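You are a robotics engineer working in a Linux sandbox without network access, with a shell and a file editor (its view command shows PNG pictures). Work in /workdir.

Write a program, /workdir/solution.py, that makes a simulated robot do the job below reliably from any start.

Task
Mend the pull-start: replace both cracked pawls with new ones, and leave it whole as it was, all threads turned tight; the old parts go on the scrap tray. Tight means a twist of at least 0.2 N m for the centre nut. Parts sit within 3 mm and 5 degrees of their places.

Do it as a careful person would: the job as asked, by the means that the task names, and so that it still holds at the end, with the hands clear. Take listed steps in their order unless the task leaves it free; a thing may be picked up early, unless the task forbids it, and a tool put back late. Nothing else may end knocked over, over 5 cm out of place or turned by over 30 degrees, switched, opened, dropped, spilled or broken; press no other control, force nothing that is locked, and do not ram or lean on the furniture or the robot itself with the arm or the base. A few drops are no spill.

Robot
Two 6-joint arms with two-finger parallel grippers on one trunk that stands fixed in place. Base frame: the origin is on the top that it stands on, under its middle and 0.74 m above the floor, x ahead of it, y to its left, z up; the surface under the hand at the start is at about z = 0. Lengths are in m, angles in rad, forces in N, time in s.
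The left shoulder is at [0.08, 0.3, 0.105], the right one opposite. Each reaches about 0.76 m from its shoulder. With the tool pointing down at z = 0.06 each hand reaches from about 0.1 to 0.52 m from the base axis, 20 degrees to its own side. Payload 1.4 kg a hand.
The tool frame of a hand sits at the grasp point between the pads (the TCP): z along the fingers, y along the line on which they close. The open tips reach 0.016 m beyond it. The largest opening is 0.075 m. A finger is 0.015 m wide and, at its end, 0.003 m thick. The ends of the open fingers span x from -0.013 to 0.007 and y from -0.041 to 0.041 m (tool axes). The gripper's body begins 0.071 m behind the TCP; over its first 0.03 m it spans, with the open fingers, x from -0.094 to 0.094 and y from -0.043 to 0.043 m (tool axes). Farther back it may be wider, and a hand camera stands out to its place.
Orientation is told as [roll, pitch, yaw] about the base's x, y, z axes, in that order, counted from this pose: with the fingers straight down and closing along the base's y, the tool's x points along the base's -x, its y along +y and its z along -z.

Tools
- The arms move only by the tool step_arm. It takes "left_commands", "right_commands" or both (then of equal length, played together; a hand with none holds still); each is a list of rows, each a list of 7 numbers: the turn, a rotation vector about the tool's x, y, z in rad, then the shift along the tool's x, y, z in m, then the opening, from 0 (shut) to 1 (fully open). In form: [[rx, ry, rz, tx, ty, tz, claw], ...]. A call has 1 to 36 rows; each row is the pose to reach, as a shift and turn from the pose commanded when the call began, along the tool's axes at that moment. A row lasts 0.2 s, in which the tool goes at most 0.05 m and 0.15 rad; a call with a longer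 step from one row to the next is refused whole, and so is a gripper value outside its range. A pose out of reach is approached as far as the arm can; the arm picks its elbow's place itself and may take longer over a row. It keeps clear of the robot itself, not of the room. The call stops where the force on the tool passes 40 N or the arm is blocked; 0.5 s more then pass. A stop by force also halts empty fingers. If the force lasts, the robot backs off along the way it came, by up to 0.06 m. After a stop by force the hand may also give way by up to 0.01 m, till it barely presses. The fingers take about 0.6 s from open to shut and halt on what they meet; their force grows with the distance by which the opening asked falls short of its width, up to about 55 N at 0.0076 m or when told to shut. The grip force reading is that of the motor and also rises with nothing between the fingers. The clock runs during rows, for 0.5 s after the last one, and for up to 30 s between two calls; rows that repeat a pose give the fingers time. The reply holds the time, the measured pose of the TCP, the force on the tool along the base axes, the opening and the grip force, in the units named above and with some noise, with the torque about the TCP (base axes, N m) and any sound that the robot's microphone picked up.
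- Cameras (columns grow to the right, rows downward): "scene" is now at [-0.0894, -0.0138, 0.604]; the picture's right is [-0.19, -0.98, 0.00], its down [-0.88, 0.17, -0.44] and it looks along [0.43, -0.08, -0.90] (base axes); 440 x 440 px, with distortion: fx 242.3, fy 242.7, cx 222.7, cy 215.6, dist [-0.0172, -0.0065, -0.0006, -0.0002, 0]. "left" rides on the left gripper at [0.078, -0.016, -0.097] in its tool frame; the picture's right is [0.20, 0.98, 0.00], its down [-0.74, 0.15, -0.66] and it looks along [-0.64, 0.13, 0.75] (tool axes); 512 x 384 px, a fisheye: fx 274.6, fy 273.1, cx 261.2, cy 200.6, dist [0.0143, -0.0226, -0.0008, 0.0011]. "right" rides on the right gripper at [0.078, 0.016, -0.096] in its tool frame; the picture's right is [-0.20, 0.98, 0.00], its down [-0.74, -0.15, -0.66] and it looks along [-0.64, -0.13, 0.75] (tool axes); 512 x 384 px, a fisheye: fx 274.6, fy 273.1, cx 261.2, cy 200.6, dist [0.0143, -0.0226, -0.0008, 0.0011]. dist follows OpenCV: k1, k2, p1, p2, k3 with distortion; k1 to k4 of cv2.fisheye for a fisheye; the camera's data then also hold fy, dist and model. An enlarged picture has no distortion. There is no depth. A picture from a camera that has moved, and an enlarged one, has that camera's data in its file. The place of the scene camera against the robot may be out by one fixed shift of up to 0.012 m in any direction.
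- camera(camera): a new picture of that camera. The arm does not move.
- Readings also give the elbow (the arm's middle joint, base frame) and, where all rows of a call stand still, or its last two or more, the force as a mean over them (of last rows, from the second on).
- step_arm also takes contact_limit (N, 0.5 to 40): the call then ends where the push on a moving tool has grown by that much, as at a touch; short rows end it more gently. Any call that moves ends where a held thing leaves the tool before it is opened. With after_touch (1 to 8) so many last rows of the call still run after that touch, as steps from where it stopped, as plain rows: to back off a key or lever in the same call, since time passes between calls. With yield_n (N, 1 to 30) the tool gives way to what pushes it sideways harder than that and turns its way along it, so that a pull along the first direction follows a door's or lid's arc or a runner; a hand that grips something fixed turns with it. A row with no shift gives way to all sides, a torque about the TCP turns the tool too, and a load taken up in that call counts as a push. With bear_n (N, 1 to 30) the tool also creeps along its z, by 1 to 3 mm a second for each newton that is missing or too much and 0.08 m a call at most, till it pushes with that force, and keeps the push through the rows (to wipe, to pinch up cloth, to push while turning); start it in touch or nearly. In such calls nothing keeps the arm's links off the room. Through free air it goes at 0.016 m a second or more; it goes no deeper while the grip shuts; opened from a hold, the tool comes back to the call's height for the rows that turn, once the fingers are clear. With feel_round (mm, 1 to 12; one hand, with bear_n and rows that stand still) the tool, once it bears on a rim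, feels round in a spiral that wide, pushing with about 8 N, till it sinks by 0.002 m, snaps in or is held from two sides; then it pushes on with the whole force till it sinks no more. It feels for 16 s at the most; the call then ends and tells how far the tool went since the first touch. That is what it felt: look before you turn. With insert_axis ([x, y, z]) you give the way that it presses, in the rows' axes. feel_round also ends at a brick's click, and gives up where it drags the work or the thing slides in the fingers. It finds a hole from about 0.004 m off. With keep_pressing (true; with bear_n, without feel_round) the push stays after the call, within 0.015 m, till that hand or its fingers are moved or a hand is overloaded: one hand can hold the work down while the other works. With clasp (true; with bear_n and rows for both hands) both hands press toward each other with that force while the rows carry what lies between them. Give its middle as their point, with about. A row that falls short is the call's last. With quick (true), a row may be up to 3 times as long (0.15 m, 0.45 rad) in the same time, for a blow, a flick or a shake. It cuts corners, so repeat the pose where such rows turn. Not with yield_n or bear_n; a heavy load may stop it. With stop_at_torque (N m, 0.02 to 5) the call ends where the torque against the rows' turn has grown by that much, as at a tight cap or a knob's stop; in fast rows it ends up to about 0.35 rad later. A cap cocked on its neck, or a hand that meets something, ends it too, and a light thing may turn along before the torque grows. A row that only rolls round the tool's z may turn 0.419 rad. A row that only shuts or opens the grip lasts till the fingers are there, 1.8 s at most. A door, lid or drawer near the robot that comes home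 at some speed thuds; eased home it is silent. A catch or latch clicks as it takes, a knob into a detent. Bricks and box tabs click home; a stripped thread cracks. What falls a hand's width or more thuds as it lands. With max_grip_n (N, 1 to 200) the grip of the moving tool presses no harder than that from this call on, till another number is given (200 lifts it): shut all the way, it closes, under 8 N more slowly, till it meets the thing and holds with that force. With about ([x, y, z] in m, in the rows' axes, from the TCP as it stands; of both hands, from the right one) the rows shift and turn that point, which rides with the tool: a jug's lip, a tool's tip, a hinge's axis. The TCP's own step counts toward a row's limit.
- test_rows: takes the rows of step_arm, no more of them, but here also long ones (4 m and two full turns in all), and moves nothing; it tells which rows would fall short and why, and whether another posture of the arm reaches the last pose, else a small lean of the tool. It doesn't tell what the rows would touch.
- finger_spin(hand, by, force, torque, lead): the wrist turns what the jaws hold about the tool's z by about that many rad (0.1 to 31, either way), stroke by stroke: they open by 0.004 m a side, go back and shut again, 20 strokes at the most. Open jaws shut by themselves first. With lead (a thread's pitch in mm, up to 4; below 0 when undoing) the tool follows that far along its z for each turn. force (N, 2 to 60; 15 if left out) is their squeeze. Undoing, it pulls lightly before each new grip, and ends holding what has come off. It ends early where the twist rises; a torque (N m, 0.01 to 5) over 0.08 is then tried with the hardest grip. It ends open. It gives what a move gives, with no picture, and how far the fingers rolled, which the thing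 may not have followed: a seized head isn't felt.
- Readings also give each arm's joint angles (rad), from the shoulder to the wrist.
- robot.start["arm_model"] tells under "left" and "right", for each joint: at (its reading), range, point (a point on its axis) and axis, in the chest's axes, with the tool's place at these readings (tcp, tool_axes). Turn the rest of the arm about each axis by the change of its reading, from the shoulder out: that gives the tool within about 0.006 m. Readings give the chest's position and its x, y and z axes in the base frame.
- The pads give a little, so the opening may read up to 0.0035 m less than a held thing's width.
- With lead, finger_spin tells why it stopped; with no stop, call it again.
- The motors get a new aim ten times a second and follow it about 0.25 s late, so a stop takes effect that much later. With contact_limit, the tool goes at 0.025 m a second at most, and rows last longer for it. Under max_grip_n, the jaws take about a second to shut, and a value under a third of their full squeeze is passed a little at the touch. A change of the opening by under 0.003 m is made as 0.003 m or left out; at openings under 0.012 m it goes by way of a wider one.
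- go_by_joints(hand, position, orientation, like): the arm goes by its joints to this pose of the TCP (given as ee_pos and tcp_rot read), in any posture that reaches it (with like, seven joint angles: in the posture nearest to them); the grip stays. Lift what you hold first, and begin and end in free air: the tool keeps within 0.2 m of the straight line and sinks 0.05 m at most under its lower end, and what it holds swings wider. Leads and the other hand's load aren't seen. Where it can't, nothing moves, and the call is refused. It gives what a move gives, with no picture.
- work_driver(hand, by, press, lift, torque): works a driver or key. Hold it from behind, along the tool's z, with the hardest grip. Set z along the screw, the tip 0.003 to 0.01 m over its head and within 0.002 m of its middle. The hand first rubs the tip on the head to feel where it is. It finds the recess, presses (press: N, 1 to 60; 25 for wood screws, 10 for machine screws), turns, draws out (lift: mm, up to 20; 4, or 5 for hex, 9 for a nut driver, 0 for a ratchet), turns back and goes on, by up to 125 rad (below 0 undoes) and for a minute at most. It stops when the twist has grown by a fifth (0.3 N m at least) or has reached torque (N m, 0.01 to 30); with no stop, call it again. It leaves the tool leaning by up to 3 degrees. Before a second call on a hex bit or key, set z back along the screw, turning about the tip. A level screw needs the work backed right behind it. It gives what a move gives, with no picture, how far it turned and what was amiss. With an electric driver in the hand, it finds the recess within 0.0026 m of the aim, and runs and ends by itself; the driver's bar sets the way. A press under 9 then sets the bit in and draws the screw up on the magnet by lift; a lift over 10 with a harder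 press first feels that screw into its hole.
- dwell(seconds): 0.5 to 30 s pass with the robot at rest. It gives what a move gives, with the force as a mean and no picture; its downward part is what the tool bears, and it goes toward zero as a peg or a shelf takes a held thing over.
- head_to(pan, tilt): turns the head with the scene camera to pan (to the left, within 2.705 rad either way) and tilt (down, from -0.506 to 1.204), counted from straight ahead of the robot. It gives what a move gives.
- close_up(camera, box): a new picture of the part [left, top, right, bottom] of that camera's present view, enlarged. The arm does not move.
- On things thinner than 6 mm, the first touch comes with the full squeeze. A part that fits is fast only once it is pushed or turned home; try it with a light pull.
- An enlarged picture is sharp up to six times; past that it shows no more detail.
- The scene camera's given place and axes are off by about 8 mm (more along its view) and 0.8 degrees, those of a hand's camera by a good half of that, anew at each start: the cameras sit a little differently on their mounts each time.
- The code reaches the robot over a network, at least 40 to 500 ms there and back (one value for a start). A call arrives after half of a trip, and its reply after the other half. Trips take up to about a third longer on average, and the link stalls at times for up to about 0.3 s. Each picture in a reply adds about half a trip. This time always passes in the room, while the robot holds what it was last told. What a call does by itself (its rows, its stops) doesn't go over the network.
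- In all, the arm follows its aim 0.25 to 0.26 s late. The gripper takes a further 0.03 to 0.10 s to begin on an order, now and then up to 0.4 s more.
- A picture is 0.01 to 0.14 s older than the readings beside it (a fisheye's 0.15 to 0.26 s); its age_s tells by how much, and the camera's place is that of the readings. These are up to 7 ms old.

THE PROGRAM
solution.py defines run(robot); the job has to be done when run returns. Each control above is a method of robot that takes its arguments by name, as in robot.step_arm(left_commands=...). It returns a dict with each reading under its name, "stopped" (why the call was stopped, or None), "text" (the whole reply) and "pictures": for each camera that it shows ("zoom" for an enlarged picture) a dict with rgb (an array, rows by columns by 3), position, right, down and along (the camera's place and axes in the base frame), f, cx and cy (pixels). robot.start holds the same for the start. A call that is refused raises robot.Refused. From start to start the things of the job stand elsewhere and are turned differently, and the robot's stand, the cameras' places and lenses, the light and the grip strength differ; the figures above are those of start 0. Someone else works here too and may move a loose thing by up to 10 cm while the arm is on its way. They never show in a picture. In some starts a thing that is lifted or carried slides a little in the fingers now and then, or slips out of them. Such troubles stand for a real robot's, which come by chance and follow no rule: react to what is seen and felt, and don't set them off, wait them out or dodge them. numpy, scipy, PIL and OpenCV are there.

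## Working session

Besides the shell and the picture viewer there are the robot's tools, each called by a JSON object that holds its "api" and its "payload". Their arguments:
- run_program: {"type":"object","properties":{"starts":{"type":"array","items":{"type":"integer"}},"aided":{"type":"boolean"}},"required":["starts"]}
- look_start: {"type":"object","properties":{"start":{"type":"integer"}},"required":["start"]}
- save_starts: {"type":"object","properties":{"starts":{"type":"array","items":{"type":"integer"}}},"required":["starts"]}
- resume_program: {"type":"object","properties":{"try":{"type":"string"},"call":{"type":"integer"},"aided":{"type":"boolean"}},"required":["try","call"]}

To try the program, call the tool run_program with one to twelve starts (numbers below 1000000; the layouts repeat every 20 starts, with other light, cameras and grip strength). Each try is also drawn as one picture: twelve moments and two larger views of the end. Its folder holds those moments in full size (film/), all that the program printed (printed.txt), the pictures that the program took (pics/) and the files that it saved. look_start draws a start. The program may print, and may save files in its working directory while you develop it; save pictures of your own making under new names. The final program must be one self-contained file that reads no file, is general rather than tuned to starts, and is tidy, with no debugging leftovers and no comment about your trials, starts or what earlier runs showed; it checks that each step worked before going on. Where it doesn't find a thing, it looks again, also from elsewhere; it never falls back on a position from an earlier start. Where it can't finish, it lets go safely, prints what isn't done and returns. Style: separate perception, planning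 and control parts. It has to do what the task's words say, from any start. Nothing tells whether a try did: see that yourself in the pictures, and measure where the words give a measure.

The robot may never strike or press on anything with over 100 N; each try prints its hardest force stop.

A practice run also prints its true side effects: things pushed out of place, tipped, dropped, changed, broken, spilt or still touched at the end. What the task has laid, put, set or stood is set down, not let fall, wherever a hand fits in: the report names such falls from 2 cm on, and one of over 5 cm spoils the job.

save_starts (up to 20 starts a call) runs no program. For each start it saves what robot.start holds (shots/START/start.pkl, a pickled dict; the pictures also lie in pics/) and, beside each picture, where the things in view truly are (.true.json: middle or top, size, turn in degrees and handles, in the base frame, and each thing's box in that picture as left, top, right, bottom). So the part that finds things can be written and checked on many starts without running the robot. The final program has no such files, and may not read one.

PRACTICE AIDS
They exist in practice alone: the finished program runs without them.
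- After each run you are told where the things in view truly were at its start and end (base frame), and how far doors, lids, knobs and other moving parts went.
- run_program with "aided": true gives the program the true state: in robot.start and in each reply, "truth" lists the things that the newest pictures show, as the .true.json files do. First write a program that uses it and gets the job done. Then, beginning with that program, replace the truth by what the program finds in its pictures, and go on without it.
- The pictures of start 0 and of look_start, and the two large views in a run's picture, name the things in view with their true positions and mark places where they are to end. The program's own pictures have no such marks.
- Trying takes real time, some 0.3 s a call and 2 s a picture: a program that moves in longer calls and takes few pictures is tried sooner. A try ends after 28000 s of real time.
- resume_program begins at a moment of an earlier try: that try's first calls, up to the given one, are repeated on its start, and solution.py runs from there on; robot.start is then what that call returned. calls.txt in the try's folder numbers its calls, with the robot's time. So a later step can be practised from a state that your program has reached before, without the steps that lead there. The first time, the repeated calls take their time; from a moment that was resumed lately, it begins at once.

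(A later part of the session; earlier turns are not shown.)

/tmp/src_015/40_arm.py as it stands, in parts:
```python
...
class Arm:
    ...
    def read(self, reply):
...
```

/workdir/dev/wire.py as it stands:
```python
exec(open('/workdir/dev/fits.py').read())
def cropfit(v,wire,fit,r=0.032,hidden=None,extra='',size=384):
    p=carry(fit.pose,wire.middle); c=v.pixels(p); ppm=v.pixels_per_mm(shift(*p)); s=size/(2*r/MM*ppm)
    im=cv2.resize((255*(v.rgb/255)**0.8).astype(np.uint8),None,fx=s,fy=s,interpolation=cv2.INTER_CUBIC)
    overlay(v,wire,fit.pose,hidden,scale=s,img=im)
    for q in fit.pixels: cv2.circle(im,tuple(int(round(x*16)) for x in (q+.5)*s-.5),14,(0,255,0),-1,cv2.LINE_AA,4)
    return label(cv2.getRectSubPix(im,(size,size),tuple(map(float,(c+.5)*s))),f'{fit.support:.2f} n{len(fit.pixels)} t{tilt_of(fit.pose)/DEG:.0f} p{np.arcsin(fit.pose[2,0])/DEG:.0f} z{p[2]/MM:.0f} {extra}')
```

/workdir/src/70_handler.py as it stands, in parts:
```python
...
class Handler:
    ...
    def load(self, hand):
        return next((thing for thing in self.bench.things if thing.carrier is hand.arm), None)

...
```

```bash
cd /workdir; cat src/50_eyes.py src/30_bench.py
```

```text
# ---------------------------------------------------------------------------------------------
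# Perception: looking with the head and with the hands
# ---------------------------------------------------------------------------------------------

SURE = 0.6                         # the share of an outline that has to agree with the picture
CLEAR = 0.9                        # a share that leaves no doubt about which way up a thing lies
LEANING = 8 * DEG                  # a thing that is tilted less is taken to lie level


def askew(first, second):
    return tilt_of(inverse(first) @ second) > 1.5 * LEANING


def blobs(mask, least):
    """The pixels (column, row) of each connected patch, the largest first."""
    labels, count = ndimage.label(mask)
    sizes = np.bincount(labels.ravel(), minlength=count + 1)
    order = [n for n in np.argsort(-sizes) if n and sizes[n] >= least]
    return [np.argwhere(labels == n)[:, ::-1] for n in order[:12]]


def is_green(view):
    r, g, b = np.moveaxis(view.rgb, -1, 0)
    return (g - b > 0.3 * g) & (g - r > 0.12 * g) & (g > 25)


def at_height(view, pose, point, height):
    """The pose, slid along the line of sight till a point that rides with it is at this height."""
    return shift(*(view.on_level(view.pixels(point), height) - point)) @ pose


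def grounded(view, bench, kind, guess):
    """The guess, slid along the line of sight till it rests on something."""
    middle = kind.outline.middle
    pixel, point = view.pixels(middle, guess), carry(guess, middle)
    if kind.name in LOOSE_ON_STUD:
        higher = view.on_level(pixel, LOOSE_ON_STUD[kind.name][2, 3] + middle[2])
        if bench.on_stud(higher):
            return flat(*(higher - middle))
    for _ in range(4):
        pose = bench.resting(kind, point, yaw_of(guess))
        centre = carry(pose, middle)
        point = np.r_[point[:2] + (view.on_level(pixel, centre[2]) - centre)[:2], centre[2]]
    return pose


def touching(view, bench, kind, pose):
    """A tumbled thing's pose, slid along the line of sight till it first comes to a floor."""
    height = Rim.height
    for _ in range(3):
        pose = at_height(view, pose, lowest_corner(kind, pose), height)
        height = bench.floor(carry(pose, kind.core))[0]
    return pose


def fit_resting(view, kind, guess, hidden):
    """The fit of a thing that lies about as guessed."""
    tilt = 3 if tilt_of(guess) > LEANING else 0.2
    spin = 10 if kind.outline.period else 0.1
    height = 0.3 if view.pose[2, 3] > 0.4 else 3       # from afar a thing's size says little about its height
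    return kind.outline.match(view, guess, spread([tilt, tilt, spin], [5, 5, height]), hidden=hidden)


def fit_tumbled(view, kind, guess, hidden):
    """The fit of a thing that lies about there in any attitude, told as upright as its kind allows."""
    fit, middle = kind.wire.find(view, guess, hidden), kind.outline.middle
    pose = min((fit.pose @ turned_about(middle, ALONG * roll) for roll in np.arange(0, 6, kind.same_after)), key=tilt_of)
    if not kind.outline.period:
        pose = shift(*pose[:3, 3]) @ turn_between(UP, pose[:3, 2])
    note("   tumbled", kind.name, round(fit.support, 2), round(tilt_of(fit.pose) / DEG), carry(fit.pose, middle) / MM)  # DEV
    record("wire", name=kind.name, guess=guess, pose=fit.pose, support=fit.support)  # DEV
    return fit._replace(pose=pose)


class Camera:
    """Takes whole and enlarged pictures."""

    def __init__(self, robot, name):
        self.robot, self.name = robot, name
        self.whole = View(robot.start["pictures"][name])

    def take(self):
        self.whole = View(self.robot.camera(camera=self.name)["pictures"][self.name])
        return self.whole

    def enlarge(self, point, radius):
        """A close-up round a point of the last whole picture."""
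        size = self.whole.size
        half = np.clip(radius / MM * self.whole.pixels_per_mm(shift(*point)), size[0] / 12, size[1] / 2 - 1)
        middle = np.clip(self.whole.pixels(np.array(point)), half, size - half)
        box = [int(value) for value in np.r_[middle - half, middle + half]]
        view = View(self.robot.close_up(camera=self.name, box=box)["pictures"]["zoom"])
        view.pose = self.whole.pose @ inverse(self.whole.told_pose) @ view.told_pose
        record("view", name=self.name, view=pack(view))  # DEV
        return view

    def hidden(self):
        return None

    def scan(self, bench, kind, tiles, radius, known):
        """Yields the poses of things of a kind within the tiles, but the known ones.

        Those that lie level come first, then the tumbled ones in the order of their likeness.
        """
        hidden, terrain, glimpses, known = self.hidden(), bench.terrain(2 * MM), [], list(known)

        def is_new(pose):
            core = pose @ shift(*kind.core)
            return (all(apart(core, other @ shift(*kind.core)) > 0.012 for other in known)
                    and terrain.under(core[None, :3, 3]) < 0.1)

        def examine(fitter, view, guess):
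            rough = fitter(view, kind, guess, hidden) if is_new(guess) else Fit()
            if rough.support < 0.7 * SURE:
                return Fit()
            close = self.enlarge(guess[:3, 3], kind.outline.radius + 0.02)
            guess = guess if fitter is fit_resting else rough.pose
            fit = fitter(close, kind, guess, hidden)
            note("scan", self.name, kind.name, fitter.__name__, dm(to_twist(fit.pose)), round(fit.support, 2))  # DEV
            return fit if fitter is fit_resting else fit._replace(pose=touching(close, bench, kind, fit.pose))

        def resting():
            for tile in tiles:
                view = self.whole if kind is TRAY else self.enlarge(tile[:3, 3], radius + 0.02)
                for guess in kind.outline.search(view, tile, radius, hidden):
                    above = at_height(view, guess, guess[:3, 3], REEL_TOP)
                    glimpses.append((view, grounded(view, bench, kind, above)))
                    yield examine(fit_resting, *glimpses[-1])

        def tumbled():
            fits = []
            for glimpse in glimpses if kind.wire else []:
                fits.append(examine(fit_tumbled, *glimpse))
                if fits[-1].support > CLEAR:
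                    yield fits.pop()
            yield from sorted((fit for fit in fits if fit.support > kind.wire.sure), key=lambda fit: -fit.support)

        for fit in chain(resting(), tumbled()):
            if fit.support > SURE and is_new(fit.pose):
                known.append(fit.pose)
                yield fit.pose


class Head(Camera):
    """The scene camera, whose pose is put right by the rim."""

    def __init__(self, robot):
        super().__init__(robot, "scene")
        self.error = np.eye(4)

    def take(self):
        view = super().take()
        view.pose = view.told_pose @ self.error
        return view

    def find_housing(self):
        """The pose of the housing, level and with its foot on the table's plane."""
        view = self.take()
        patches = blobs(ndimage.binary_closing(is_green(view), iterations=2), 60)
        for patch in patches[:4]:
            points = view.on_level(patch, Rim.height)[:, :2]
            low, high = points.min(0), points.max(0)
            if not 0.11 < (high - low).max() < 0.24:
                continue
            close = self.enlarge(np.r_[(low + high) / 2, Rim.height], 0.115)
            fit = self._fit_rim(close, (low + high) / 2)
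            if fit.support > 0.6:
                housing = flat(*fit.pose[:2, 3], 0, yaw_of(fit.pose))
                self.error = inverse(close.told_pose) @ housing @ inverse(fit.pose) @ close.pose
                view.pose = view.told_pose @ self.error
                return housing
        return None

    def angles(self):
        """Yields at once, and then after each of two turns of the head, to see from elsewhere."""
        yield
        for pan, tilt in ((-0.3, 1.1), (0.15, 1.0)):
            self.robot.head_to(pan=pan, tilt=tilt)
            yield

    def find(self, bench, kind, near, known):
        """Yields the poses of things of a kind, other than the known ones, starting near a pose."""
        self.take()
        tiles = [bench.board @ shift(x, y, BOARD_TOP) for x in (-0.13, 0.09) for y in (-0.26, 0, 0.26)]
        return self.scan(bench, kind, sorted(tiles, key=lambda tile: apart(tile, near)), 0.14, known)

    @staticmethod
    def _fit_rim(view, middle):
        points = view.on_level(np.argwhere(is_green(view))[:, ::-1], Rim.height)[:, :2]
        for width in (0.03, 0.015, 0.008, 0.005):
            offsets = points - middle
            miss = np.linalg.norm(offsets, axis=1) - (Rim.inner + Rim.outer) / 2
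            near = np.abs(miss) < width
            if near.sum() < 50:
                return Fit()
            middle = middle + np.linalg.lstsq(unit(offsets[near]), miss[near], rcond=None)[0]
        lugs = ((points - middle) @ [1, 1j])[(miss > 0.008) & (miss < 0.025)]
        third = np.angle(np.sum(unit(lugs[:, None]) ** 3)) / 3
        fits = [RIM.fit(view, flat(*middle, 0, third + k * 120 * DEG), spread(1.5, 12), (8, 5, 3, 2))
                for k in range(3)]
        # Of the three lugs, the first is the one with the green rope guide beyond it.
        guide = [sample(view.shade("green"), view.pixels([[[0.096, 0, 0.028]]], fit.pose)).item() for fit in fits]
        return fits[int(np.argmax(guide))]


class Hand(Camera):
    """An arm's camera.  Each whole picture that shows the rim corrects the arm's calibration."""

    def __init__(self, arm, bench):
        super().__init__(arm.robot, arm.side)
        self.arm, self.bench, self.housing = arm, bench, bench.housing
        self.calibrated = False

    def hidden(self):
        return behind_fingers(self.whole.pose @ inverse(self.arm.mount), self.arm.opening, self.whole.pose[:3, 3])

    def find_fingers(self, view, reach):
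        """Measures where the camera sits on the hand; false if the fingers are not made out."""
        view.pose, fingers = self.arm.mount, Fingers(self.arm.opening)
        fit = fingers.fit(view, fingers.slide(view, np.eye(4), reach), spread(0.3, 5), (6, 4, 3, 2), np.eye(4))
        note("fingers", self.name, dm(to_twist(fit.pose)), round(fit.support, 2))  # DEV
        if fit.support > SURE:
            self.arm.mount = inverse(fit.pose) @ self.arm.mount
        return fit.support > SURE

    def look(self):
        """A whole picture; true if the rim in it has put the arm's pose right."""
        arm, view = self.arm, self.take()
        view.pose = arm.pose @ arm.mount
        seen = self._sight_rim(view)
        view.pose = arm.pose @ arm.mount
        record("view", name=self.name, view=pack(view), joints=arm.joints, opening=arm.opening, mount=arm.mount, seen=seen)  # DEV
        return seen

    def locate(self, thing):
        """Sees just where a thing lies that should be near the fingers."""
        if not self.look() and thing.carrier is self.housing:
            raise Lost(self.housing)
        kind, hidden = thing.kind, self.hidden()
        view = self.enlarge(thing.middle, kind.outline.radius + 18 * MM)
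        if thing.carrier is None:
            hidden = behind_rim(self.housing.pose, view.pose[:3, 3], hidden)
        guesses = kind.outline.search(view, levelled(thing.pose, kind.outline.middle), 18 * MM, hidden)[:3]
        if thing.carrier is None:
            guesses = [grounded(view, self.bench, kind, guess) for guess in guesses]
        best = max((fit_resting(view, kind, guess, hidden) for guess in guesses),
                   key=lambda fit: fit.support, default=Fit())
        if guesses: note("locate", kind.name, dm(to_twist(inverse(thing.pose) @ best.pose)), round(best.support, 2))  # DEV
        record("fit", what="locate", name=kind.name, guess=thing.pose, pose=best.pose, support=best.support, housing=self.housing.pose)  # DEV
        resting, doubtful = best, best.support < (CLEAR if kind is NEW_PAWL else SURE)
        if kind.wire and (doubtful or askew(best.pose, thing.pose)):
            other = max((fit_tumbled(view, kind, guess, hidden) for guess in guesses[:1] + [thing.pose]),
                        key=lambda fit: fit.support)
            if other.support > kind.wire.sure and (best.support < SURE or askew(best.pose, other.pose)):
                best = other
        if best.support < SURE:
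            raise Lost(thing)
        self.bench.put(thing, best.pose)
        if thing.carrier is None and kind is not TRAY and best is resting:
            thing.settle(self._sight_floor(thing), None)

    def measure_held(self, part):
        """Sees, after a look, how the part sits between the pads; false if it is not made out."""
        outline, hidden = part.kind.outline, self.hidden()
        view = self.enlarge(part.middle, outline.radius + 10 * MM)
        square = turn(UP * (0 if outline.period else yaw_of(inverse(part.local) @ POINTING_DOWN)))
        expected = part.pose @ square
        fits = []
        for pitch in np.array([0, 12, -12, 25, -25]) * DEG:
            start = expected @ turn([0, pitch, 0])
            for pose in (start, outline.slide(view, start, 7 * view.pixels_per_mm(start), hidden)):
                fits.append(outline.match(view, pose, spread([0.7, 6, 0.7], [3, 0.5, 3]), start, hidden, 2.5))
            fit = max(fits, key=lambda fit: fit.support)
            if fit.support > 0.8:
                break
        note("held", part.kind.name, len(fits), dm(to_twist(inverse(expected) @ fit.pose)), round(fit.support, 2))  # DEV
        record("fit", what="held", name=part.kind.name, guess=expected, pose=fit.pose, support=fit.support, housing=self.housing.pose)  # DEV
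        if fit.support > SURE:
            part.settle(fit.pose @ inverse(square), self.arm)
        return fit.support > SURE

    def _sight_floor(self, part):
        """Puts the arm's height right by a part that lies on the bench; returns the part's pose as it then is."""
        arm, pose, point = self.arm, part.pose, lowest_corner(part.kind, part.pose)
        miss, tool = self.bench.floor(point)[0] - point[2], arm.pose
        if abs(miss) > 8 * MM or abs(self.bench.inside_board(point)[0]) < 0.008:
            return pose
        to_tool = twist_map(inverse(tool) @ shift(*point))
        arm.calibration.sighted(arm.joints, raised(tool, miss),
                                to_tool @ np.diag(spread(20, [200, 200, 0.8]) ** 2) @ to_tool.T)
        note("   floor", round(miss / MM, 1), dm(to_twist(inverse(tool) @ arm.pose)))  # DEV
        return arm.pose @ inverse(tool) @ pose

    def _sight_rim(self, view):
        arm, housing = self.arm, self.housing.pose
        tool, hidden = arm.pose, self.hidden()
        if self.housing.touched and self.calibrated and apart(tool, housing) > 0.1:
            return False
        to_housing = twist_map(inverse(housing) @ tool)
        doubt = np.sqrt(np.diag(to_housing @ arm.calibration.doubt(arm.joints) @ to_housing.T))
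        if self.housing.touched:
            doubt = np.hypot(doubt, spread([0, 0, 4], [3, 3, 0]))
        unsure = 3 * doubt[3:].max() / MM * view.pixels_per_mm(housing)
        start = housing
        if unsure > 4:
            start = RIM.slide(view, housing, min(unsure, 45), hidden)
        reaches, doubt = (9, 6, 4, 2.5, 1.5) if unsure > 8 else (5, 3, 1.5), 2 * doubt + spread(0.2, 1)
        fit = RIM.fit(view, start, doubt, reaches, housing, hidden, noise=0.5)
        if self.housing.touched:
            turned = RIM.fit(view, RIM.spin(view, fit.pose, 58 * DEG, hidden), doubt, (5, 3, 1.5), None, hidden, 0.5)
            note("   spin", len(fit.pixels), len(turned.pixels), round(yaw_of(inverse(fit.pose) @ turned.pose) / DEG, 1))  # DEV
            fit = turned if len(turned.pixels) > len(fit.pixels) + 7 else fit
        note("rim", self.name, round(unsure, 1), len(fit.pixels), round(fit.support, 2), dm(to_twist(inverse(tool) @ housing @ inverse(fit.pose) @ tool)))  # DEV
        if len(fit.pixels) < 50 or fit.support < 0.7:
            return False
        if self.housing.touched:
            axis = carry(fit.pose, (0, 0, Rim.height))
            housing = self.housing.pose = flat(*axis[:2], 0, yaw_of(fit.pose))
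            self.housing.touched = False
        to_tool = np.linalg.inv(to_housing)
        cover = to_tool @ np.linalg.inv(fit.information + np.diag(spread(20, 100) ** -2.0)) @ to_tool.T
        arm.calibration.sighted(arm.joints, housing @ inverse(fit.pose) @ tool,
                                cover + np.diag(spread(0.05, 0.05) ** 2))
        record("sighting", side=self.name, joints=arm.joints, tool=housing @ inverse(fit.pose) @ tool, cover=cover)  # DEV
        return True


# ---------------------------------------------------------------------------------------------
# Perception: what is known about the bench
# ---------------------------------------------------------------------------------------------

TRAY_FLOOR = 2 * MM
PITCH = 1.25 * MM
# Where the parts sit, in the housing's axes.
PAWL_SEATS = [turn(UP * angle) @ flat(25 * MM, 0, REEL_TOP, 75 * DEG) @ shift(*-PAWL_HOLE)
              for angle in (np.pi, 0)]
RETAINER_SEAT, WASHER_SEAT, NUT_SEAT = (shift(z=height * MM) for height in (53, 65, 72))
THREAD_START = shift(z=79.5 * MM)
LOOSE_ON_STUD = {RETAINER.name: RETAINER_SEAT, WASHER.name: WASHER_SEAT, NUT.name: THREAD_START}
# The two plain lugs, and the pose of a hand that holds one of them and leans outward.
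LUGS = [turn(UP * angle * DEG) for angle in (120, 240)]
LUG_GRIP = flat(83.3 * MM, 0, 20.6 * MM, np.pi) @ POINTING_DOWN @ turn([0, -40 * DEG, 0]) @ shift(z=-TIP)
LUG_WIDTH = 20 * MM


class Housing:
    """Where the loose housing stands, and whether it may have been pushed since it was seen."""

    def __init__(self, pose):
        self.pose, self.touched = pose, False


class Thing:
    """A loose thing.  It lies on the bench or rides on a carrier: the housing, the tray or an arm."""

    def __init__(self, kind, local, carrier=None):
        self.kind, self.local, self.carrier = kind, local, carrier
        self.width = kind.width        # between the pads, as it was last gripped
        self.missed = []               # the tool's poses at which it was looked or reached for in vain

    @property
    def pose(self):
        return self.local if self.carrier is None else self.carrier.pose @ self.local

    @property
    def middle(self):
        return carry(self.pose, self.kind.outline.middle)

    def settle(self, pose, carrier):
        self.local, self.carrier = pose if carrier is None else inverse(carrier.pose) @ pose, carrier

    def body(self):
        """Points all over its foot and top, in its own axes."""
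        corners = self.kind.outline.corners[::4]
        return np.vstack([corners * [share, share, 1] for share in (1, 0.65, 0.3)])

    def misses(self, tool):
        """How often it has been missed by a hand that was turned like this."""
        angles = np.array([np.linalg.norm(to_twist(inverse(tool) @ other)[:3]) for other in self.missed])
        return np.exp(-angles / (30 * DEG)).sum()


def lowest_corner(kind, pose):
    corners = carry(pose, kind.outline.corners)
    return corners[np.argmin(corners[:, 2])]


def box(low_x, high_x, half_width):
    return np.array([(low_x, -half_width, 0), (high_x, -half_width, 0), (high_x, half_width, 0),
                     (low_x, half_width, 0)])


def hand_points(opening):
    """Points on the underside of the fingers and of the hand's body, in the tool's axes."""
    rise, share, side = np.meshgrid(np.arange(0, 0.07, 0.004), np.linspace(0, 1, 7), (-1, 1))
    x = 5 * MM - share * (11.5 * MM + np.minimum(0.95 * rise, 0.05))
    thickness = np.maximum(3 * MM + 0.19 * rise, 0.42 * rise - 2 * MM) * (1 - 0.5 * share)
    fingers = [np.stack([x, side * (opening / 2 + depth), TIP - rise], -1) for depth in (0, thickness)]
    body = np.stack(np.meshgrid(np.linspace(-0.094, 0.094, 20), np.linspace(-0.043, 0.043, 9), -0.071), -1)
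    return np.vstack([points.reshape(-1, 3) for points in fingers + [body]])


class Terrain:
    """The height of whatever stands on the table, as a map."""
    CELL, CORNER, SHAPE = 2 * MM, np.array([-0.2, -0.7]), (700, 500)

    def __init__(self, solids, margin):
        self.heights = np.zeros(self.SHAPE, np.float32)
        for corners, top, hollow in sorted(solids, key=lambda solid: solid[1]):
            cells = [cv2.convexHull(self._cells(corners))]
            if hollow:
                cv2.polylines(self.heights, cells, True, float(top), 2)
            else:
                cv2.fillPoly(self.heights, cells, float(top))
        size = 2 * round(margin / self.CELL) + 1
        self.heights = cv2.dilate(self.heights, cv2.getStructuringElement(cv2.MORPH_ELLIPSE, (size, size)))

    def _cells(self, points):
        return np.round((points[:, :2] - self.CORNER) / self.CELL).astype(np.int32)

    def under(self, points):
        columns, rows = np.clip(self._cells(points), 0, np.array(self.SHAPE[::-1]) - 1).T
        return self.heights[rows, columns]

    def clearance(self, points):
        return (points[:, 2] - self.under(points)).min()


class Bench:
    """The job board, laid out round the place where the housing was first seen, and the things on it."""
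    BOARD = box(-0.12, 0.19, 0.36)

    def __init__(self, housing_pose):
        self.board = housing_pose
        self.housing = Housing(housing_pose)
        self.old_pawls = [Thing(OLD_PAWL, seat, self.housing) for seat in PAWL_SEATS]
        self.retainer = Thing(RETAINER, RETAINER_SEAT, self.housing)
        self.washer = Thing(WASHER, WASHER_SEAT, self.housing)
        self.nut = Thing(NUT, NUT_SEAT, self.housing)
        self.new_pawls, self.tray = [], None

    @property
    def things(self):
        tray = [self.tray] if self.tray else []
        return self.old_pawls + self.new_pawls + [self.retainer, self.washer, self.nut] + tray

    def inside_board(self, point):
        """How far a point is inside the board's edge, and that edge's outward direction."""
        local = carry(inverse(self.board), point)[:2]
        depths = np.r_[local - self.BOARD[0, :2], self.BOARD[2, :2] - local]
        ways = np.vstack([-self.board[:3, :2].T, self.board[:3, :2].T])
        return depths.min(), ways[np.argmin(depths)]

    def floor(self, point):
        """The height of what a thing at this point lies on, and the carrier that this belongs to."""
        from_axis = apart(shift(*point), self.housing.pose)
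        retainer = self.retainer
        if from_axis < 30 * MM and retainer.carrier is self.housing and self.on_stud(retainer.middle):
            return retainer.middle[2], self.housing
        if from_axis < Rim.outer + 7 * MM and point[2] > Rim.height - 3 * MM:
            return REEL_TOP if from_axis < Rim.inner else Rim.height, self.housing
        if self.tray and np.all(np.abs(carry(inverse(self.tray.pose), point)[:2]) < TRAY_CONTOUR.points.max(0)[:2]):
            return self.tray.pose[2, 3] + TRAY_FLOOR, self.tray
        return BOARD_TOP * (self.inside_board(point)[0] > -3 * MM), None

    def put(self, thing, pose):
        """Notes that a thing lies at this pose, and what it rides on."""
        thing.settle(pose, None if thing.kind is TRAY else self.floor(carry(pose, thing.kind.core))[1])

    def put_down(self, part):
        """Notes that a part lies under where it was held."""
        self.put(part, self.resting(part.kind, part.middle, yaw_of(part.pose)))

    def on_stud(self, point):
        return apart(shift(*point), self.housing.pose) < 7 * MM

    def resting(self, kind, point, yaw):
        """How a thing lies that was let go over this point: on the stud, level, or across the board's edge."""
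        if kind.name in LOOSE_ON_STUD and self.on_stud(point):
            return self.housing.pose @ LOOSE_ON_STUD[kind.name]
        depth, outward = self.inside_board(point)
        height = BOARD_TOP * (depth > -3 * MM) if kind is TRAY else self.floor(point)[0]
        level = flat(*point[:2], height, yaw)
        overhang = (carry(level, kind.outline.contour.points) - point) @ outward - depth
        if height > 0 or overhang.min() > -MM:
            return level
        edge = np.r_[point[:2], BOARD_TOP] + depth * outward
        tilt = np.arcsin(min(BOARD_TOP / overhang.max(), 0.7))
        return turned_about(edge, np.cross(UP, outward) * tilt) @ raised(level, BOARD_TOP)

    def terrain(self, margin, without=None):
        def post(pose, radius, top):
            return carry(pose, disc(radius / MM).points), top, False

        housing = self.housing.pose
        solids = [(carry(self.board, self.BOARD), BOARD_TOP, False),
                  (carry(housing, box(0, 0.13, 0.045)), REEL_TOP, False), post(housing, 0.078, Rim.height + MM),
                  post(housing, Rim.inner, REEL_TOP), post(housing, 9 * MM, 53 * MM), post(housing, 4 * MM, STUD_TOP)]
        solids += [post(housing @ lug @ shift(0.082), 11 * MM, Rim.height) for lug in LUGS]
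        solids += [post(housing @ seat @ shift(*PAWL_HOLE), 2 * MM, PIN_TOP) for seat in PAWL_SEATS]
        # The robot's mast and feet, the leaflet behind the board, and what may stand beside the board.
        solids += [post(np.eye(4), 0.05, 0.05), post(np.eye(4), 0.025, 0.6)]
        solids += [post(shift(0.06, y), 0.055, 0.3) for y in (-0.3, 0.3)]
        solids += [(carry(self.board, box(0.21 + depth, 0.5, 0.23)), 2.8 * depth + 0.03, False)
                   for depth in np.arange(0, 0.1, 0.01)]
        solids += [(carry(self.board @ shift(y=y), box(-0.12, 0.3, 0.1)), 0.15, False) for y in (-0.5, 0.5)]
        for thing in self.things:
            if thing is without:
                continue
            pose, corners = thing.pose, carry(thing.pose, thing.kind.outline.corners)
            solids.append((corners, corners[:, 2].max(), thing is self.tray))
            if thing.kind.hub:
                solids.append(post(pose, thing.kind.hub[0], pose[2, 3] + thing.kind.hub[1]))
        return Terrain(solids, margin)
```

```bash
cd /workdir; cat exp/chaos.py; cat dev/wl.py; cat runs/016_start123/notes.txt | head -60
```

```text
STOP_AFTER = 11
_travel = Handler.travel
DROPS = {}
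def travel(self, hand, goal, opening=None):
    global RNG
    if "RNG" not in globals(): RNG = np.random.default_rng(int(hand.arm.robot.start["pictures"]["scene"]["rgb"].sum()))
    part, arm = self.load(hand), hand.arm
    key = (id(part), self.bench.new_pawls[0].carrier is self.bench.housing)
    if part is not None and key not in DROPS and part.width == part.kind.width:
        DROPS[key] = True
        if RNG.random() < 0.55:
            aims = arm.led(self.planner.way(arm, goal, part, opening))[0]
            k = min(int(RNG.integers(2, 8)), len(aims) - 1); aims = (aims + aims[-1:] * 3)[:k + 3]
            wide = (part.width + 0.006) / FULL_OPENING
            arm.play(aims, [arm.claw] * k + [wide] * 3)
            note("DROP", part.kind.name, k, part.middle / MM)
            arm.move(raised(arm.pose, 0.02)); arm.set_opening(0)
            self.check_hold(hand)
    return _travel(self, hand, goal, opening)
Handler.travel = travel
"""collect the wire records with the view they were made in"""
exec(open('/workdir/dev/env.py').read()); exec(open('/workdir/dev/wire.py').read())
KINDS={k.name:k for k in (NEW_PAWL,OLD_PAWL,RETAINER,WASHER,NUT,TRAY)}
TRUE={'new pawl':'white pawl','cracked pawl':'cracked pawl','retainer':'pawl retainer','washer':'friction washer','nut':'centre nut'}
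def events(run,kinds=('wire',)):
    out=[];view=None;hid=None;truth=None;name=None
    for e in load(run)['log']:
        if e['kind']=='view':
            view=e['view'];name=e['name']
            if 'mount' in e:
                w=unpack(view); hid=behind_fingers(w.pose@inverse(e['mount']),e['opening'],w.pose[:3,3])
        elif e['kind']=='truth': truth=e['truth']
        elif e['kind'] in kinds: out.append(dict(e,view=view,cam=name,hidden=None if name=='scene' else hid,truth=truth))
    return out
== STEP 0 find the parts call 0 t 0 17:03:13
scan scene scrap tray fit_resting [   1.09   -1.28  -85.02  414.25 -136.32   12.33] 0.98
scan scene new pawl fit_resting [  -0.04   -0.21  -21.23  313.56 -168.75   11.07] 0.86
scan scene new pawl fit_resting [  -0.14   -0.08   77.75  216.35 -142.61   11.04] 0.96
== STEP 1 undo the centre nut call 10 t 5.5 17:03:29
survey [-0.   -0.02 -0.  ] False
fingers left [-0.07  0.15  0.27  3.37  0.63  0.09] 0.99
fingers left [-0.12  0.1  -0.05 -0.    0.09 -0.09] 0.88
rim left 53.8 93 0.82 [ -4.23  -2.64  -1.99   3.03  11.62 -10.64]
rim left 13.4 206 0.99 [ 0.57  0.1  -0.37  7.44  1.07  4.37]
rim left 8.0 220 1.0 [-0.17 -0.35 -0.02  1.56 -1.47 -1.29]
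rim left 5.1 236 1.0 [-0.12 -0.07 -0.06  1.07  0.01  0.71]
rim left 2.4 214 1.0 [-0.18  0.12  0.02  0.44 -0.33  0.23]
   nut at [-0.15  0.31  0.29  0.31 71.53] 72.0 1.0 housing [0. 0. 0.]
rim left 1.6 209 1.0 [ 0.01 -0.02 -0.05  0.37 -0.27  0.17]
   nut at [-0.17  0.24  0.29  0.26 71.57] 71.76 0.99 housing [0. 0. 0.]
   home 0 [ 0.18 -0.02 -0.07  0.25 -0.64  0.78]
roll -115 115 True at 116 F [2.3 0.8 7.8] M [ 0.02 -0.03 -0.04] 26.3 None
   spin 210 210 0.0
rim left 12.3 210 1.0 [ 0.02 -0.02  0.26 -1.13  0.07  0.38]
   nut at [-0.13  0.21  0.36  0.35 72.4 ] 72.47 0.98 housing [0.26 1.04 0.49]
   home 2 [-0.25  0.2  -0.24  1.02 -0.85  0.41]
roll -115 115 True at 115 F [3.2 2.  8.1] M [-0.06 -0.12  0.  ] 26.6 None
   spin 198 198 0.0
rim left 12.2 198 1.0 [ 0.05 -0.   -0.05  0.33 -0.27  0.32]
   nut at [-0.14  0.17  0.28  0.25 73.02] 73.23 0.95 housing [0.21 0.87 0.07]
   home 1 [-0.1  -0.   -0.34  0.13  0.53 -0.08]
roll -115 115 True at 116 F [3.4 1.6 8.8] M [-0.12 -0.14 -0.01] 26.8 None
   spin 209 209 -0.0
rim left 12.2 209 1.0 [-0.06  0.    0.01 -0.3   0.35 -0.06]
   nut at [-0.12  0.15  0.4   0.26 74.03] 73.92 1.0 housing [0.22 0.98 0.57]
   home 1 [-0.12  0.11 -0.09  0.31 -0.76 -0.14]
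roll -115 115 True at 115 F [2.3 2.2 6.8] M [-0.11 -0.14 -0.08] 26.3 None
   spin 206 206 0.0
rim left 12.2 206 1.0 [ 0.02 -0.1   0.05  0.2  -0.36  0.29]
   nut at [-0.14  0.17  0.28  0.37 74.64] 74.77 0.98 housing [0.27 1.04 0.18]
   home 2 [ 0.07  0.    0.34 -0.78  0.35 -0.07]
roll -115 115 True at 115 F [1.5 0.6 6.6] M [-0.01 -0.02 -0.03] 27.0 None
   spin 206 206 -0.0
rim left 12.1 206 1.0 [-0.02 -0.   -0.04  0.39  0.02  0.01]
   nut at [-0.14  0.19  0.25  0.32 75.47] 75.51 0.95 housing [0.23 0.67 0.07]
   home 2 [-0.14  0.04  0.01  0.67  0.92 -0.12]
roll -115 115 True at 116 F [2.7 1.8 8.6] M [-0.03 -0.02 -0.11] 26.3 None
   spin 202 202 -0.0
rim left 12.1 202 1.0 [0.02 0.02 0.02 0.04 0.23 0.13]
   nut at [-0.16  0.16  0.44  0.31 76.4 ] 76.29 0.99 housing [0.25 0.53 0.23]
   home 1 [-0.09 -0.01 -0.03  0.2   0.21  0.19]
roll -115 115 True at 116 F [2.9 0.7 7.8] M [-0.07 -0.12 -0.03] 26.5 None
   spin 208 208 0.0
rim left 12.0 208 1.0 [-0.   -0.04  0.04 -0.19  0.2  -0.09]
   nut at [-0.12  0.15  0.3   0.27 77.05] 77.14 0.99 housing [0.29 0.67 0.51]
   home 4 [-0.35  0.04  0.23  0.56 -0.29 -0.86]
roll -115 115 True at 116 F [ 3.6 -0.2  6.3] M [ 0.04  0.06 -0.04] 27.0 None
   spin 208 208 -0.0
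rim left 12.0 208 1.0 [-0.01  0.03 -0.03 -0.14 -0.14 -0.12]
   nut at [-0.11  0.14  0.34  0.28 77.89] 77.9 0.99 housing [0.26 0.81 0.44]
   home 1 [-0.5   0.23  0.3  -0.06  0.4   0.46]
roll -115 115 True at 115 F [2.5 1.  8.4] M [-0.02 -0.1  -0.02] 26.3 None
   spin 209 209 0.0
rim left 12.0 209 1.0 [-0.   -0.03  0.03 -0.08  0.16  0.22]
```

```bash
cd /workdir; grep -v -E "^   (spin|home|tumbled|merits)|^survey" runs/016_start123/notes.txt | tail -50 | cut -c1-200; cat runs/016_start123/printed.txt | tail; ls runs/016_start123 runs/016_start123/pics | head -30
```

```text
      merits 5 12
leg retainer left 0.26 False [ -2.1   -5.07 -44.97] [ 15.   417.32 195.04  11.  ]
rim left 2.5 144 0.85 [ 0.1   0.46 -0.1  -0.4   1.09  0.67]
locate retainer [11.05  7.59  0.76 -0.29  0.76 -7.6 ] 0.39
      merits 54 134
      merits 50 133
grip retainer 22.3 [ 0.33  0.01 -0.01 -0.04 -0.42 -0.17]
rim left 12.9 124 0.78 [ 0.17  0.43 -0.24 -0.13  0.49  0.62]
   lower 1.3 [-1.2  0.5 -0.2]
down retainer 1.3 [-1.2  0.5 -0.2]
rim left 2.9 67 0.96 [-0.39  0.04  0.1  -0.14 -0.74 -0.32]
locate retainer [ 0.09 -0.21 -0.    0.58  0.35 -1.07] 0.76
   floor 1.2 [-0.03  0.02  0.01  0.03  0.07 -0.19]
== STEP 5 scrap the first cracked pawl call 162 t 306.8 17:14:30
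leg cracked pawl right 0.15 True [ 31.26  -0.   177.27] [ -85.03  412.17 -112.41   14.33]
fingers right [-0.1  -0.18 -0.21  7.74 -0.55 -4.31] 0.42
fingers right [-0.12 -0.17 -0.31 -2.04 -5.16  6.81] 0.6
fingers right [-0.28  0.1   0.02  7.6   0.57 -9.23] 0.91
fingers right [-0.17 -0.25  0.02  0.    0.1  -0.12] 0.82
rim right 52.9 63 0.67 [  1.88  -3.71   9.68 -19.56  29.9   -5.91]
Traceback (most recent call last):
  File "solution.py", line 2350, in run
    step()
    ~~~~^^
  File "solution.py", line 2286, in <lambda>
    ("scrap the first cracked pawl", lambda: self.scrap(0)),
                                             ~~~~~~~~~~^^^
  File "solution.py", line 2323, in scrap
    self.handler.bring(self.bench.old_pawls[number], TrayFloor(self.bench))
    ~~~~~~~~~~~~~~~~~~^^^^^^^^^^^^^^^^^^^^^^^^^^^^^^^^^^^^^^^^^^^^^^^^^^^^^
  File "solution.py", line 1929, in bring
    self.persist(one_leg, 16)
    ~~~~~~~~~~~~^^^^^^^^^^^^^
  File "solution.py", line 1906, in persist
    if action():
       ~~~~~~^^
  File "solution.py", line 1926, in one_leg
    if self.take(part, leg):
       ~~~~~~~~~^^^^^^^^^^^
  File "solution.py", line 1934, in take
    self.use(hand)
    ~~~~~~~~^^^^^^
  File "solution.py", line 1829, in use
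    self.calibrate(hand)
    ~~~~~~~~~~~~~~^^^^^^
  File "solution.py", line 1853, in calibrate
    raise Trouble(f"the {hand.name} hand does not make out its fingers and the housing")
<run_path>.Trouble: the right hand does not make out its fingers and the housing

== END call 178 t 327.2 17:15:11
The retainer slipped out of the left hand.
Could not scrap the first cracked pawl: the right hand does not make out its fingers and the housing.
Not done: scrap the first cracked pawl; scrap the second cracked pawl; fit the first new pawl; fit the second new pawl; fit the retainer; fit the washer; start the nut; run the nut down; tighten the nut.
runs/016_start123:
calls.txt
film
film.png
log.pkl
notes.txt
pics
printed.txt
solution.py

runs/016_start123/pics:
000_left.json
000_left.png
000_right.json
000_right.png
000_scene.json
000_scene.png
004_scene.json
004_scene.png
005_zoom.json
005_zoom.png
006_scene.json
006_scene.png
007_zoom.json
007_zoom.png
008_scene.json
008_scene.png
009_zoom.json
009_zoom.png
010_zoom.json
```

```bash
cd /workdir; awk '/== STEP 11/,0' runs/016_start127/notes.txt | grep -v -E "^   (spin|home|tumbled|merits)|^survey|^rim" | head -60 | cut -c1-170
```

```text
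== STEP 11 start the nut call 432 t 1021.3 17:36:05
leg nut left 0.24 True [ -3.93  -9.48 -44.88] [  1.82 255.65  97.09  79.5 ]
locate nut [ 0.03 -0.1  -0.    0.86  2.7  -3.8 ] 1.0
   floor 4.1 [-0.01  0.03  0.   -0.12 -0.07 -0.96]
grip nut 26.8 [ 0.01 -0.    0.04  0.18  0.65  0.49]
held nut 2 [ 0.57 -1.24 -0.    0.57  0.23 -0.79] 1.0
   lower -0.8 [ 0.6 -1.6  0.5]
seated nut True [ 0.09 -0.09 -0.06 -1.3   0.37 -3.11] [ 0.6 -1.6  0.5]
locate nut [  0.03  -0.07   0.    -0.81   0.42 -11.61] 0.99
leg nut left 0.24 True [ -3.93  -9.48 -44.88] [  1.93 255.93  97.83  79.5 ]
locate nut [-0.06 -0.09  0.    0.02 -0.15 -0.16] 0.98
grip nut 26.8 [-0.05  0.05 -0.04  0.16  0.06 -0.2 ]
held nut 2 [ 0.31 -1.19 -0.    0.06  0.21 -0.71] 1.0
   lower 0.6 [ 1.9 -1.9  0.3]
seated nut True [ 0.04  0.05  0.19 -0.1  -0.83 -1.87] [ 1.9 -1.9  0.3]
locate nut [  0.04  -0.05  -0.    -0.71   0.22 -11.82] 0.99
leg nut left 0.24 True [ -3.93  -9.48 -44.88] [  1.78 255.81  97.6   79.5 ]
locate nut [-0.05 -0.1   0.   -0.08  0.12  0.15] 0.98
grip nut 26.8 [-0.06  0.05 -0.24  0.12  0.17  0.69]
held nut 2 [ 0.3  -1.23 -0.    0.23  0.23 -0.75] 1.0
   lower -0.6 [ 1.1  0.8 -1.3]
seated nut True [ 0.09  0.04 -0.14 -0.78  0.76 -3.04] [ 1.1  0.8 -1.3]
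locate nut [  0.06  -0.07  -0.     0.07  -0.23 -11.71] 0.99
leg nut left 0.24 True [ -3.93  -9.48 -44.88] [  1.7  255.37  97.32  79.5 ]
locate nut [-0.07 -0.09  0.   -0.18 -0.09  0.11] 0.98
grip nut 26.8 [ 0.    0.4  -0.07 -0.34 -0.42  0.63]
held nut 2 [ 0.24 -1.14 -0.   -0.04  0.19 -0.75] 1.0
   lower -1.7 [-1.8  1.7 -2. ]
seated nut True [ 0.08 -0.12  0.24 -0.82  0.07 -4.1 ] [-1.8  1.7 -2. ]
locate nut [  0.05  -0.11  -0.    -0.21  -0.49 -11.68] 0.98
leg nut left 0.24 True [ -3.93  -9.48 -44.88] [  1.69 255.26  97.36  79.5 ]
locate nut [-0.02 -0.06 -0.    0.08 -0.01 -0.13] 0.98
grip nut 26.6 [ 0.    0.07  0.23  0.2  -0.46  0.91]
held nut 2 [ 0.31 -1.27 -0.    0.22  0.21 -0.48] 1.0
   lower -0.3 [-1.7  0.8 -2.1]
seated nut True [-0.07 -0.15  0.06 -0.54  0.05 -2.77] [-1.7  0.8 -2.1]
locate nut [ -0.    -0.1   -0.    -0.63   0.4  -11.6 ] 0.98
leg nut left 0.24 True [ -3.93  -9.48 -44.88] [  1.8  255.34  97.13  79.5 ]
locate nut [-0.02 -0.07  0.   -0.05 -0.16  0.  ] 0.98
grip nut 26.5 [ 0.15 -0.12  0.    0.38 -0.11  0.3 ]
held nut 2 [ 0.15 -1.56  0.    1.24  0.26 -0.98] 0.99
   lower -0.3 [-1.6  0.  -1.2]
seated nut True [-0.01 -0.1   0.06 -0.62 -0.59 -2.76] [-1.6  0.  -1.2]
locate nut [  0.05  -0.07  -0.    -0.11  -0.07 -11.65] 0.98
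leg nut left 0.24 True [ -3.93  -9.48 -44.88] [  1.95 255.94  97.6   79.5 ]
locate nut [-0.02 -0.04 -0.   -0.26 -0.2  -0.01] 0.98
grip nut 26.3 [-0.23  0.21  0.17 -0.1  -0.6   0.65]
held nut 2 [ 0.32 -1.43  0.    0.24  0.19 -0.53] 0.99
   lower -0.6 [ 0.6 -0.9  0.2]
seated nut True [-0.09 -0.14 -0.35 -0.61  0.45 -3.09] [ 0.6 -0.9  0.2]
locate nut [  0.07  -0.09  -0.    -0.39   0.19 -11.6 ] 0.98
leg nut left 0.24 True [ -3.93  -9.48 -44.88] [  1.75 255.29  96.94  79.5 ]
locate nut [-0.01 -0.05 -0.    0.03  0.17  0.05] 0.98
grip nut 26.3 [ 0.08  0.02 -0.08  0.17  0.34  0.49]
held nut 2 [ 0.23 -1.41  0.    0.59  0.18 -0.65] 0.99
   lower -0.7 [-0.7  0.9 -1.8]
seated nut True [ 0.05 -0.04  0.11 -0.97 -0.77 -3.08] [-0.7  0.9 -1.8]
locate nut [  0.06  -0.08  -0.    -0.08   0.67 -11.61] 0.98
leg nut left 0.24 True [ -3.93  -9.48 -44.88] [  1.8  254.92  96.81  79.5 ]
locate nut [-0.02 -0.05 -0.    0.08  0.01 -0.14] 0.98
```

```bash
cd /workdir; for s in 121 127 136; do echo "=== $s"; grep -E "STEP|DROP|^leg|LOST|HINDERED|^seated" runs/016_start$s/notes.txt | awk '/STEP 2 /,0' | head -64 | cut -c1-110 | grep -E "STEP|nut" | head -24; done; python3 - <<'E'
exec(open('/workdir/dev/wl.py').read())
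for s in (121,127,136):
    L=[e for e in load(f'016_start{s}')['log'] if e['kind']=='truth']
    print(s,[t for t in L[-1]['truth'] if 'nut' in t['name'] or 'washer' in t['name'] or 'retainer' in t['name']])
E
```

```text
=== 121
== STEP 2 set the nut aside call 89 t 157.4 17:09:13
DROP nut 6 [269.51 215.83  65.69]
LOST nut
== STEP 3 take the washer off call 99 t 169.6 17:09:33
== STEP 4 take the retainer off call 112 t 193.7 17:10:16
== STEP 5 scrap the first cracked pawl call 136 t 220.7 17:12:46
== STEP 6 scrap the second cracked pawl call 166 t 327.5 17:15:24
== STEP 7 fit the first new pawl call 201 t 396.4 17:17:31
== STEP 8 fit the second new pawl call 234 t 461.4 17:20:00
== STEP 9 fit the retainer call 267 t 531.4 17:21:51
== STEP 10 fit the washer call 299 t 596.4 17:23:59
== STEP 11 start the nut call 335 t 654.0 17:25:37
leg nut left 0.2 False [-7.85  7.85 89.75] [120.   208.9  -27.58  11.  ]
DROP nut 3 [264.55 170.05  56.05]
LOST nut
leg nut left 0.18 False [-7.85  7.85 89.75] [120.   208.9  -27.58  11.  ]
leg nut left 0.21 True [ -7.85  -7.85 -89.75] [ -0.59 264.83  89.26  79.5 ]
seated nut True [ 0.02 -0.09  0.15 -1.44 -0.25 -3.42] [-1.5  0.3 -1.8]
leg nut left 0.24 True [ -3.93  -9.48 -44.88] [ -0.64 264.5   89.66  79.5 ]
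seated nut True [-0.06 -0.13  0.   -0.58  0.45 -2.74] [-1.  -0.2 -0.9]
leg nut left 0.24 True [ -3.93  -9.48 -44.88] [ -0.57 264.87  90.17  79.5 ]
seated nut True [-0.06  0.07  0.07 -0.49 -0.14 -3.2 ] [-0.3  0.4 -1.2]
leg nut left 0.24 True [ -3.93  -9.48 -44.88] [ -0.6  264.71  90.26  79.5 ]
seated nut True [-0.02  0.21 -0.09  0.29  0.42 -2.65] [-0.1 -0.7 -0.9]
=== 127
== STEP 2 set the nut aside call 90 t 158.0 17:10:06
DROP nut 2 [257.09 152.64  88.36]
LOST nut
== STEP 3 take the washer off call 101 t 169.8 17:10:27
== STEP 4 take the retainer off call 115 t 196.2 17:11:09
== STEP 5 scrap the first cracked pawl call 150 t 256.5 17:12:50
== STEP 6 scrap the second cracked pawl call 166 t 282.9 17:13:40
== STEP 7 fit the first new pawl call 319 t 792.1 17:30:58
== STEP 8 fit the second new pawl call 339 t 836.8 17:31:40
== STEP 9 fit the retainer call 381 t 941.2 17:33:50
== STEP 10 fit the washer call 416 t 995.3 17:35:18
== STEP 11 start the nut call 432 t 1021.3 17:36:05
leg nut left 0.24 True [ -3.93  -9.48 -44.88] [  1.82 255.65  97.09  79.5 ]
seated nut True [ 0.09 -0.09 -0.06 -1.3   0.37 -3.11] [ 0.6 -1.6  0.5]
leg nut left 0.24 True [ -3.93  -9.48 -44.88] [  1.93 255.93  97.83  79.5 ]
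seated nut True [ 0.04  0.05  0.19 -0.1  -0.83 -1.87] [ 1.9 -1.9  0.3]
leg nut left 0.24 True [ -3.93  -9.48 -44.88] [  1.78 255.81  97.6   79.5 ]
seated nut True [ 0.09  0.04 -0.14 -0.78  0.76 -3.04] [ 1.1  0.8 -1.3]
leg nut left 0.24 True [ -3.93  -9.48 -44.88] [  1.7  255.37  97.32  79.5 ]
seated nut True [ 0.08 -0.12  0.24 -0.82  0.07 -4.1 ] [-1.8  1.7 -2. ]
leg nut left 0.24 True [ -3.93  -9.48 -44.88] [  1.69 255.26  97.36  79.5 ]
seated nut True [-0.07 -0.15  0.06 -0.54  0.05 -2.77] [-1.7  0.8 -2.1]
leg nut left 0.24 True [ -3.93  -9.48 -44.88] [  1.8  255.34  97.13  79.5 ]
seated nut True [-0.01 -0.1   0.06 -0.62 -0.59 -2.76] [-1.6  0.  -1.2]
=== 136
== STEP 2 set the nut aside call 80 t 124.7 17:08:42
DROP nut 7 [279.21 274.77  53.67]
LOST nut
== STEP 3 take the washer off call 90 t 135.4 17:09:02
== STEP 4 take the retainer off call 104 t 157.4 17:09:40
== STEP 5 scrap the first cracked pawl call 161 t 362.7 17:17:35
== STEP 6 scrap the second cracked pawl call 219 t 463.8 17:20:42
== STEP 7 fit the first new pawl call 269 t 600.1 17:30:06
== STEP 8 fit the second new pawl call 293 t 739.7 17:30:53
== STEP 9 fit the retainer call 347 t 859.0 17:33:46
== STEP 10 fit the washer call 381 t 932.6 17:35:41
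== STEP 11 start the nut call 400 t 960.1 17:36:39
leg nut left 0.23 True [ -3.93  -9.48 -44.88] [ -0.36 274.84  97.26  79.5 ]
DROP nut 3 [293.2  181.15  69.17]
LOST nut
leg nut left 0.21 True [  0. -10.   0.] [ -0.21 274.27  92.63  79.5 ]
seated nut True [-0.07  0.08 -0.11 -0.    0.39 -1.15] [ 1.3 -0.7  0.8]
leg nut left 0.24 True [ -3.93  -9.48 -44.88] [ -0.31 274.84  97.72  79.5 ]
seated nut True [-0.08 -0.06  0.19 -0.88 -0.5  -2.95] [ 0.1  0.7 -0.5]
leg nut left 0.24 True [ -3.93  -9.48 -44.88] [ -0.38 274.36  97.77  79.5 ]
seated nut True [-0.13  0.14  0.11 -0.16  0.72 -2.49] [ 0.1 -0.6 -1.1]
leg nut left 0.24 True [ -3.93  -9.48 -44.88] [ -0.26 274.35  97.94  79.5 ]
seated nut True [-0.02  0.02  0.06 -0.25 -0.17 -3.14] [-1.1  0.8 -0.9]
leg nut left 0.24 True [ -3.93  -9.48 -44.88] [ -0.29 274.53  97.69  79.5 ]
121 [{'name': 'pawl retainer', 'centre': [0.265, 0.098, 0.059], 'size': [0.064, 0.064, 0.012], 'yaw': -61.0, 'tilt': 0, 'foot_top_z': [0.053, 0.065]}, {'name': 'friction washer', 'centre': [0.265, 0.099, 0.068], 'size': [0.028, 0.027, 0.007], 'yaw': -46.0, 'tilt': 0, 'foot_top_z': [0.065, 0.072]}, {'name': 'centre nut', 'centre': [0.265, 0.099, 0.079], 'size': [0.028, 0.027, 0.014], 'yaw': -45.0, 'tilt': 180, 'foot_top_z': [0.072, 0.086]}]
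127 [{'name': 'pawl retainer', 'centre': [0.264, 0.098, 0.059], 'size': [0.064, 0.064, 0.012], 'yaw': -122.0, 'tilt': 0, 'foot_top_z': [0.053, 0.065]}, {'name': 'friction washer', 'centre': [0.264, 0.098, 0.068], 'size': [0.028, 0.027, 0.007], 'yaw': -86.0, 'tilt': 0, 'foot_top_z': [0.065, 0.072]}, {'name': 'centre nut', 'centre': [0.264, 0.098, 0.079], 'size': [0.028, 0.027, 0.014], 'yaw': -157.0, 'tilt': 180, 'foot_top_z': [0.072, 0.086]}]
136 [{'name': 'pawl retainer', 'centre': [0.264, 0.101, 0.059], 'size': [0.064, 0.064, 0.012], 'yaw': -54.0, 'tilt': 0, 'foot_top_z': [0.053, 0.065]}, {'name': 'friction washer', 'centre': [0.264, 0.101, 0.068], 'size': [0.028, 0.027, 0.007], 'yaw': -90.0, 'tilt': 0, 'foot_top_z': [0.065, 0.072]}, {'name': 'centre nut', 'centre': [0.263, 0.101, 0.079], 'size': [0.028, 0.027, 0.014], 'yaw': -108.0, 'tilt': 180, 'foot_top_z': [0.072, 0.086]}]
```

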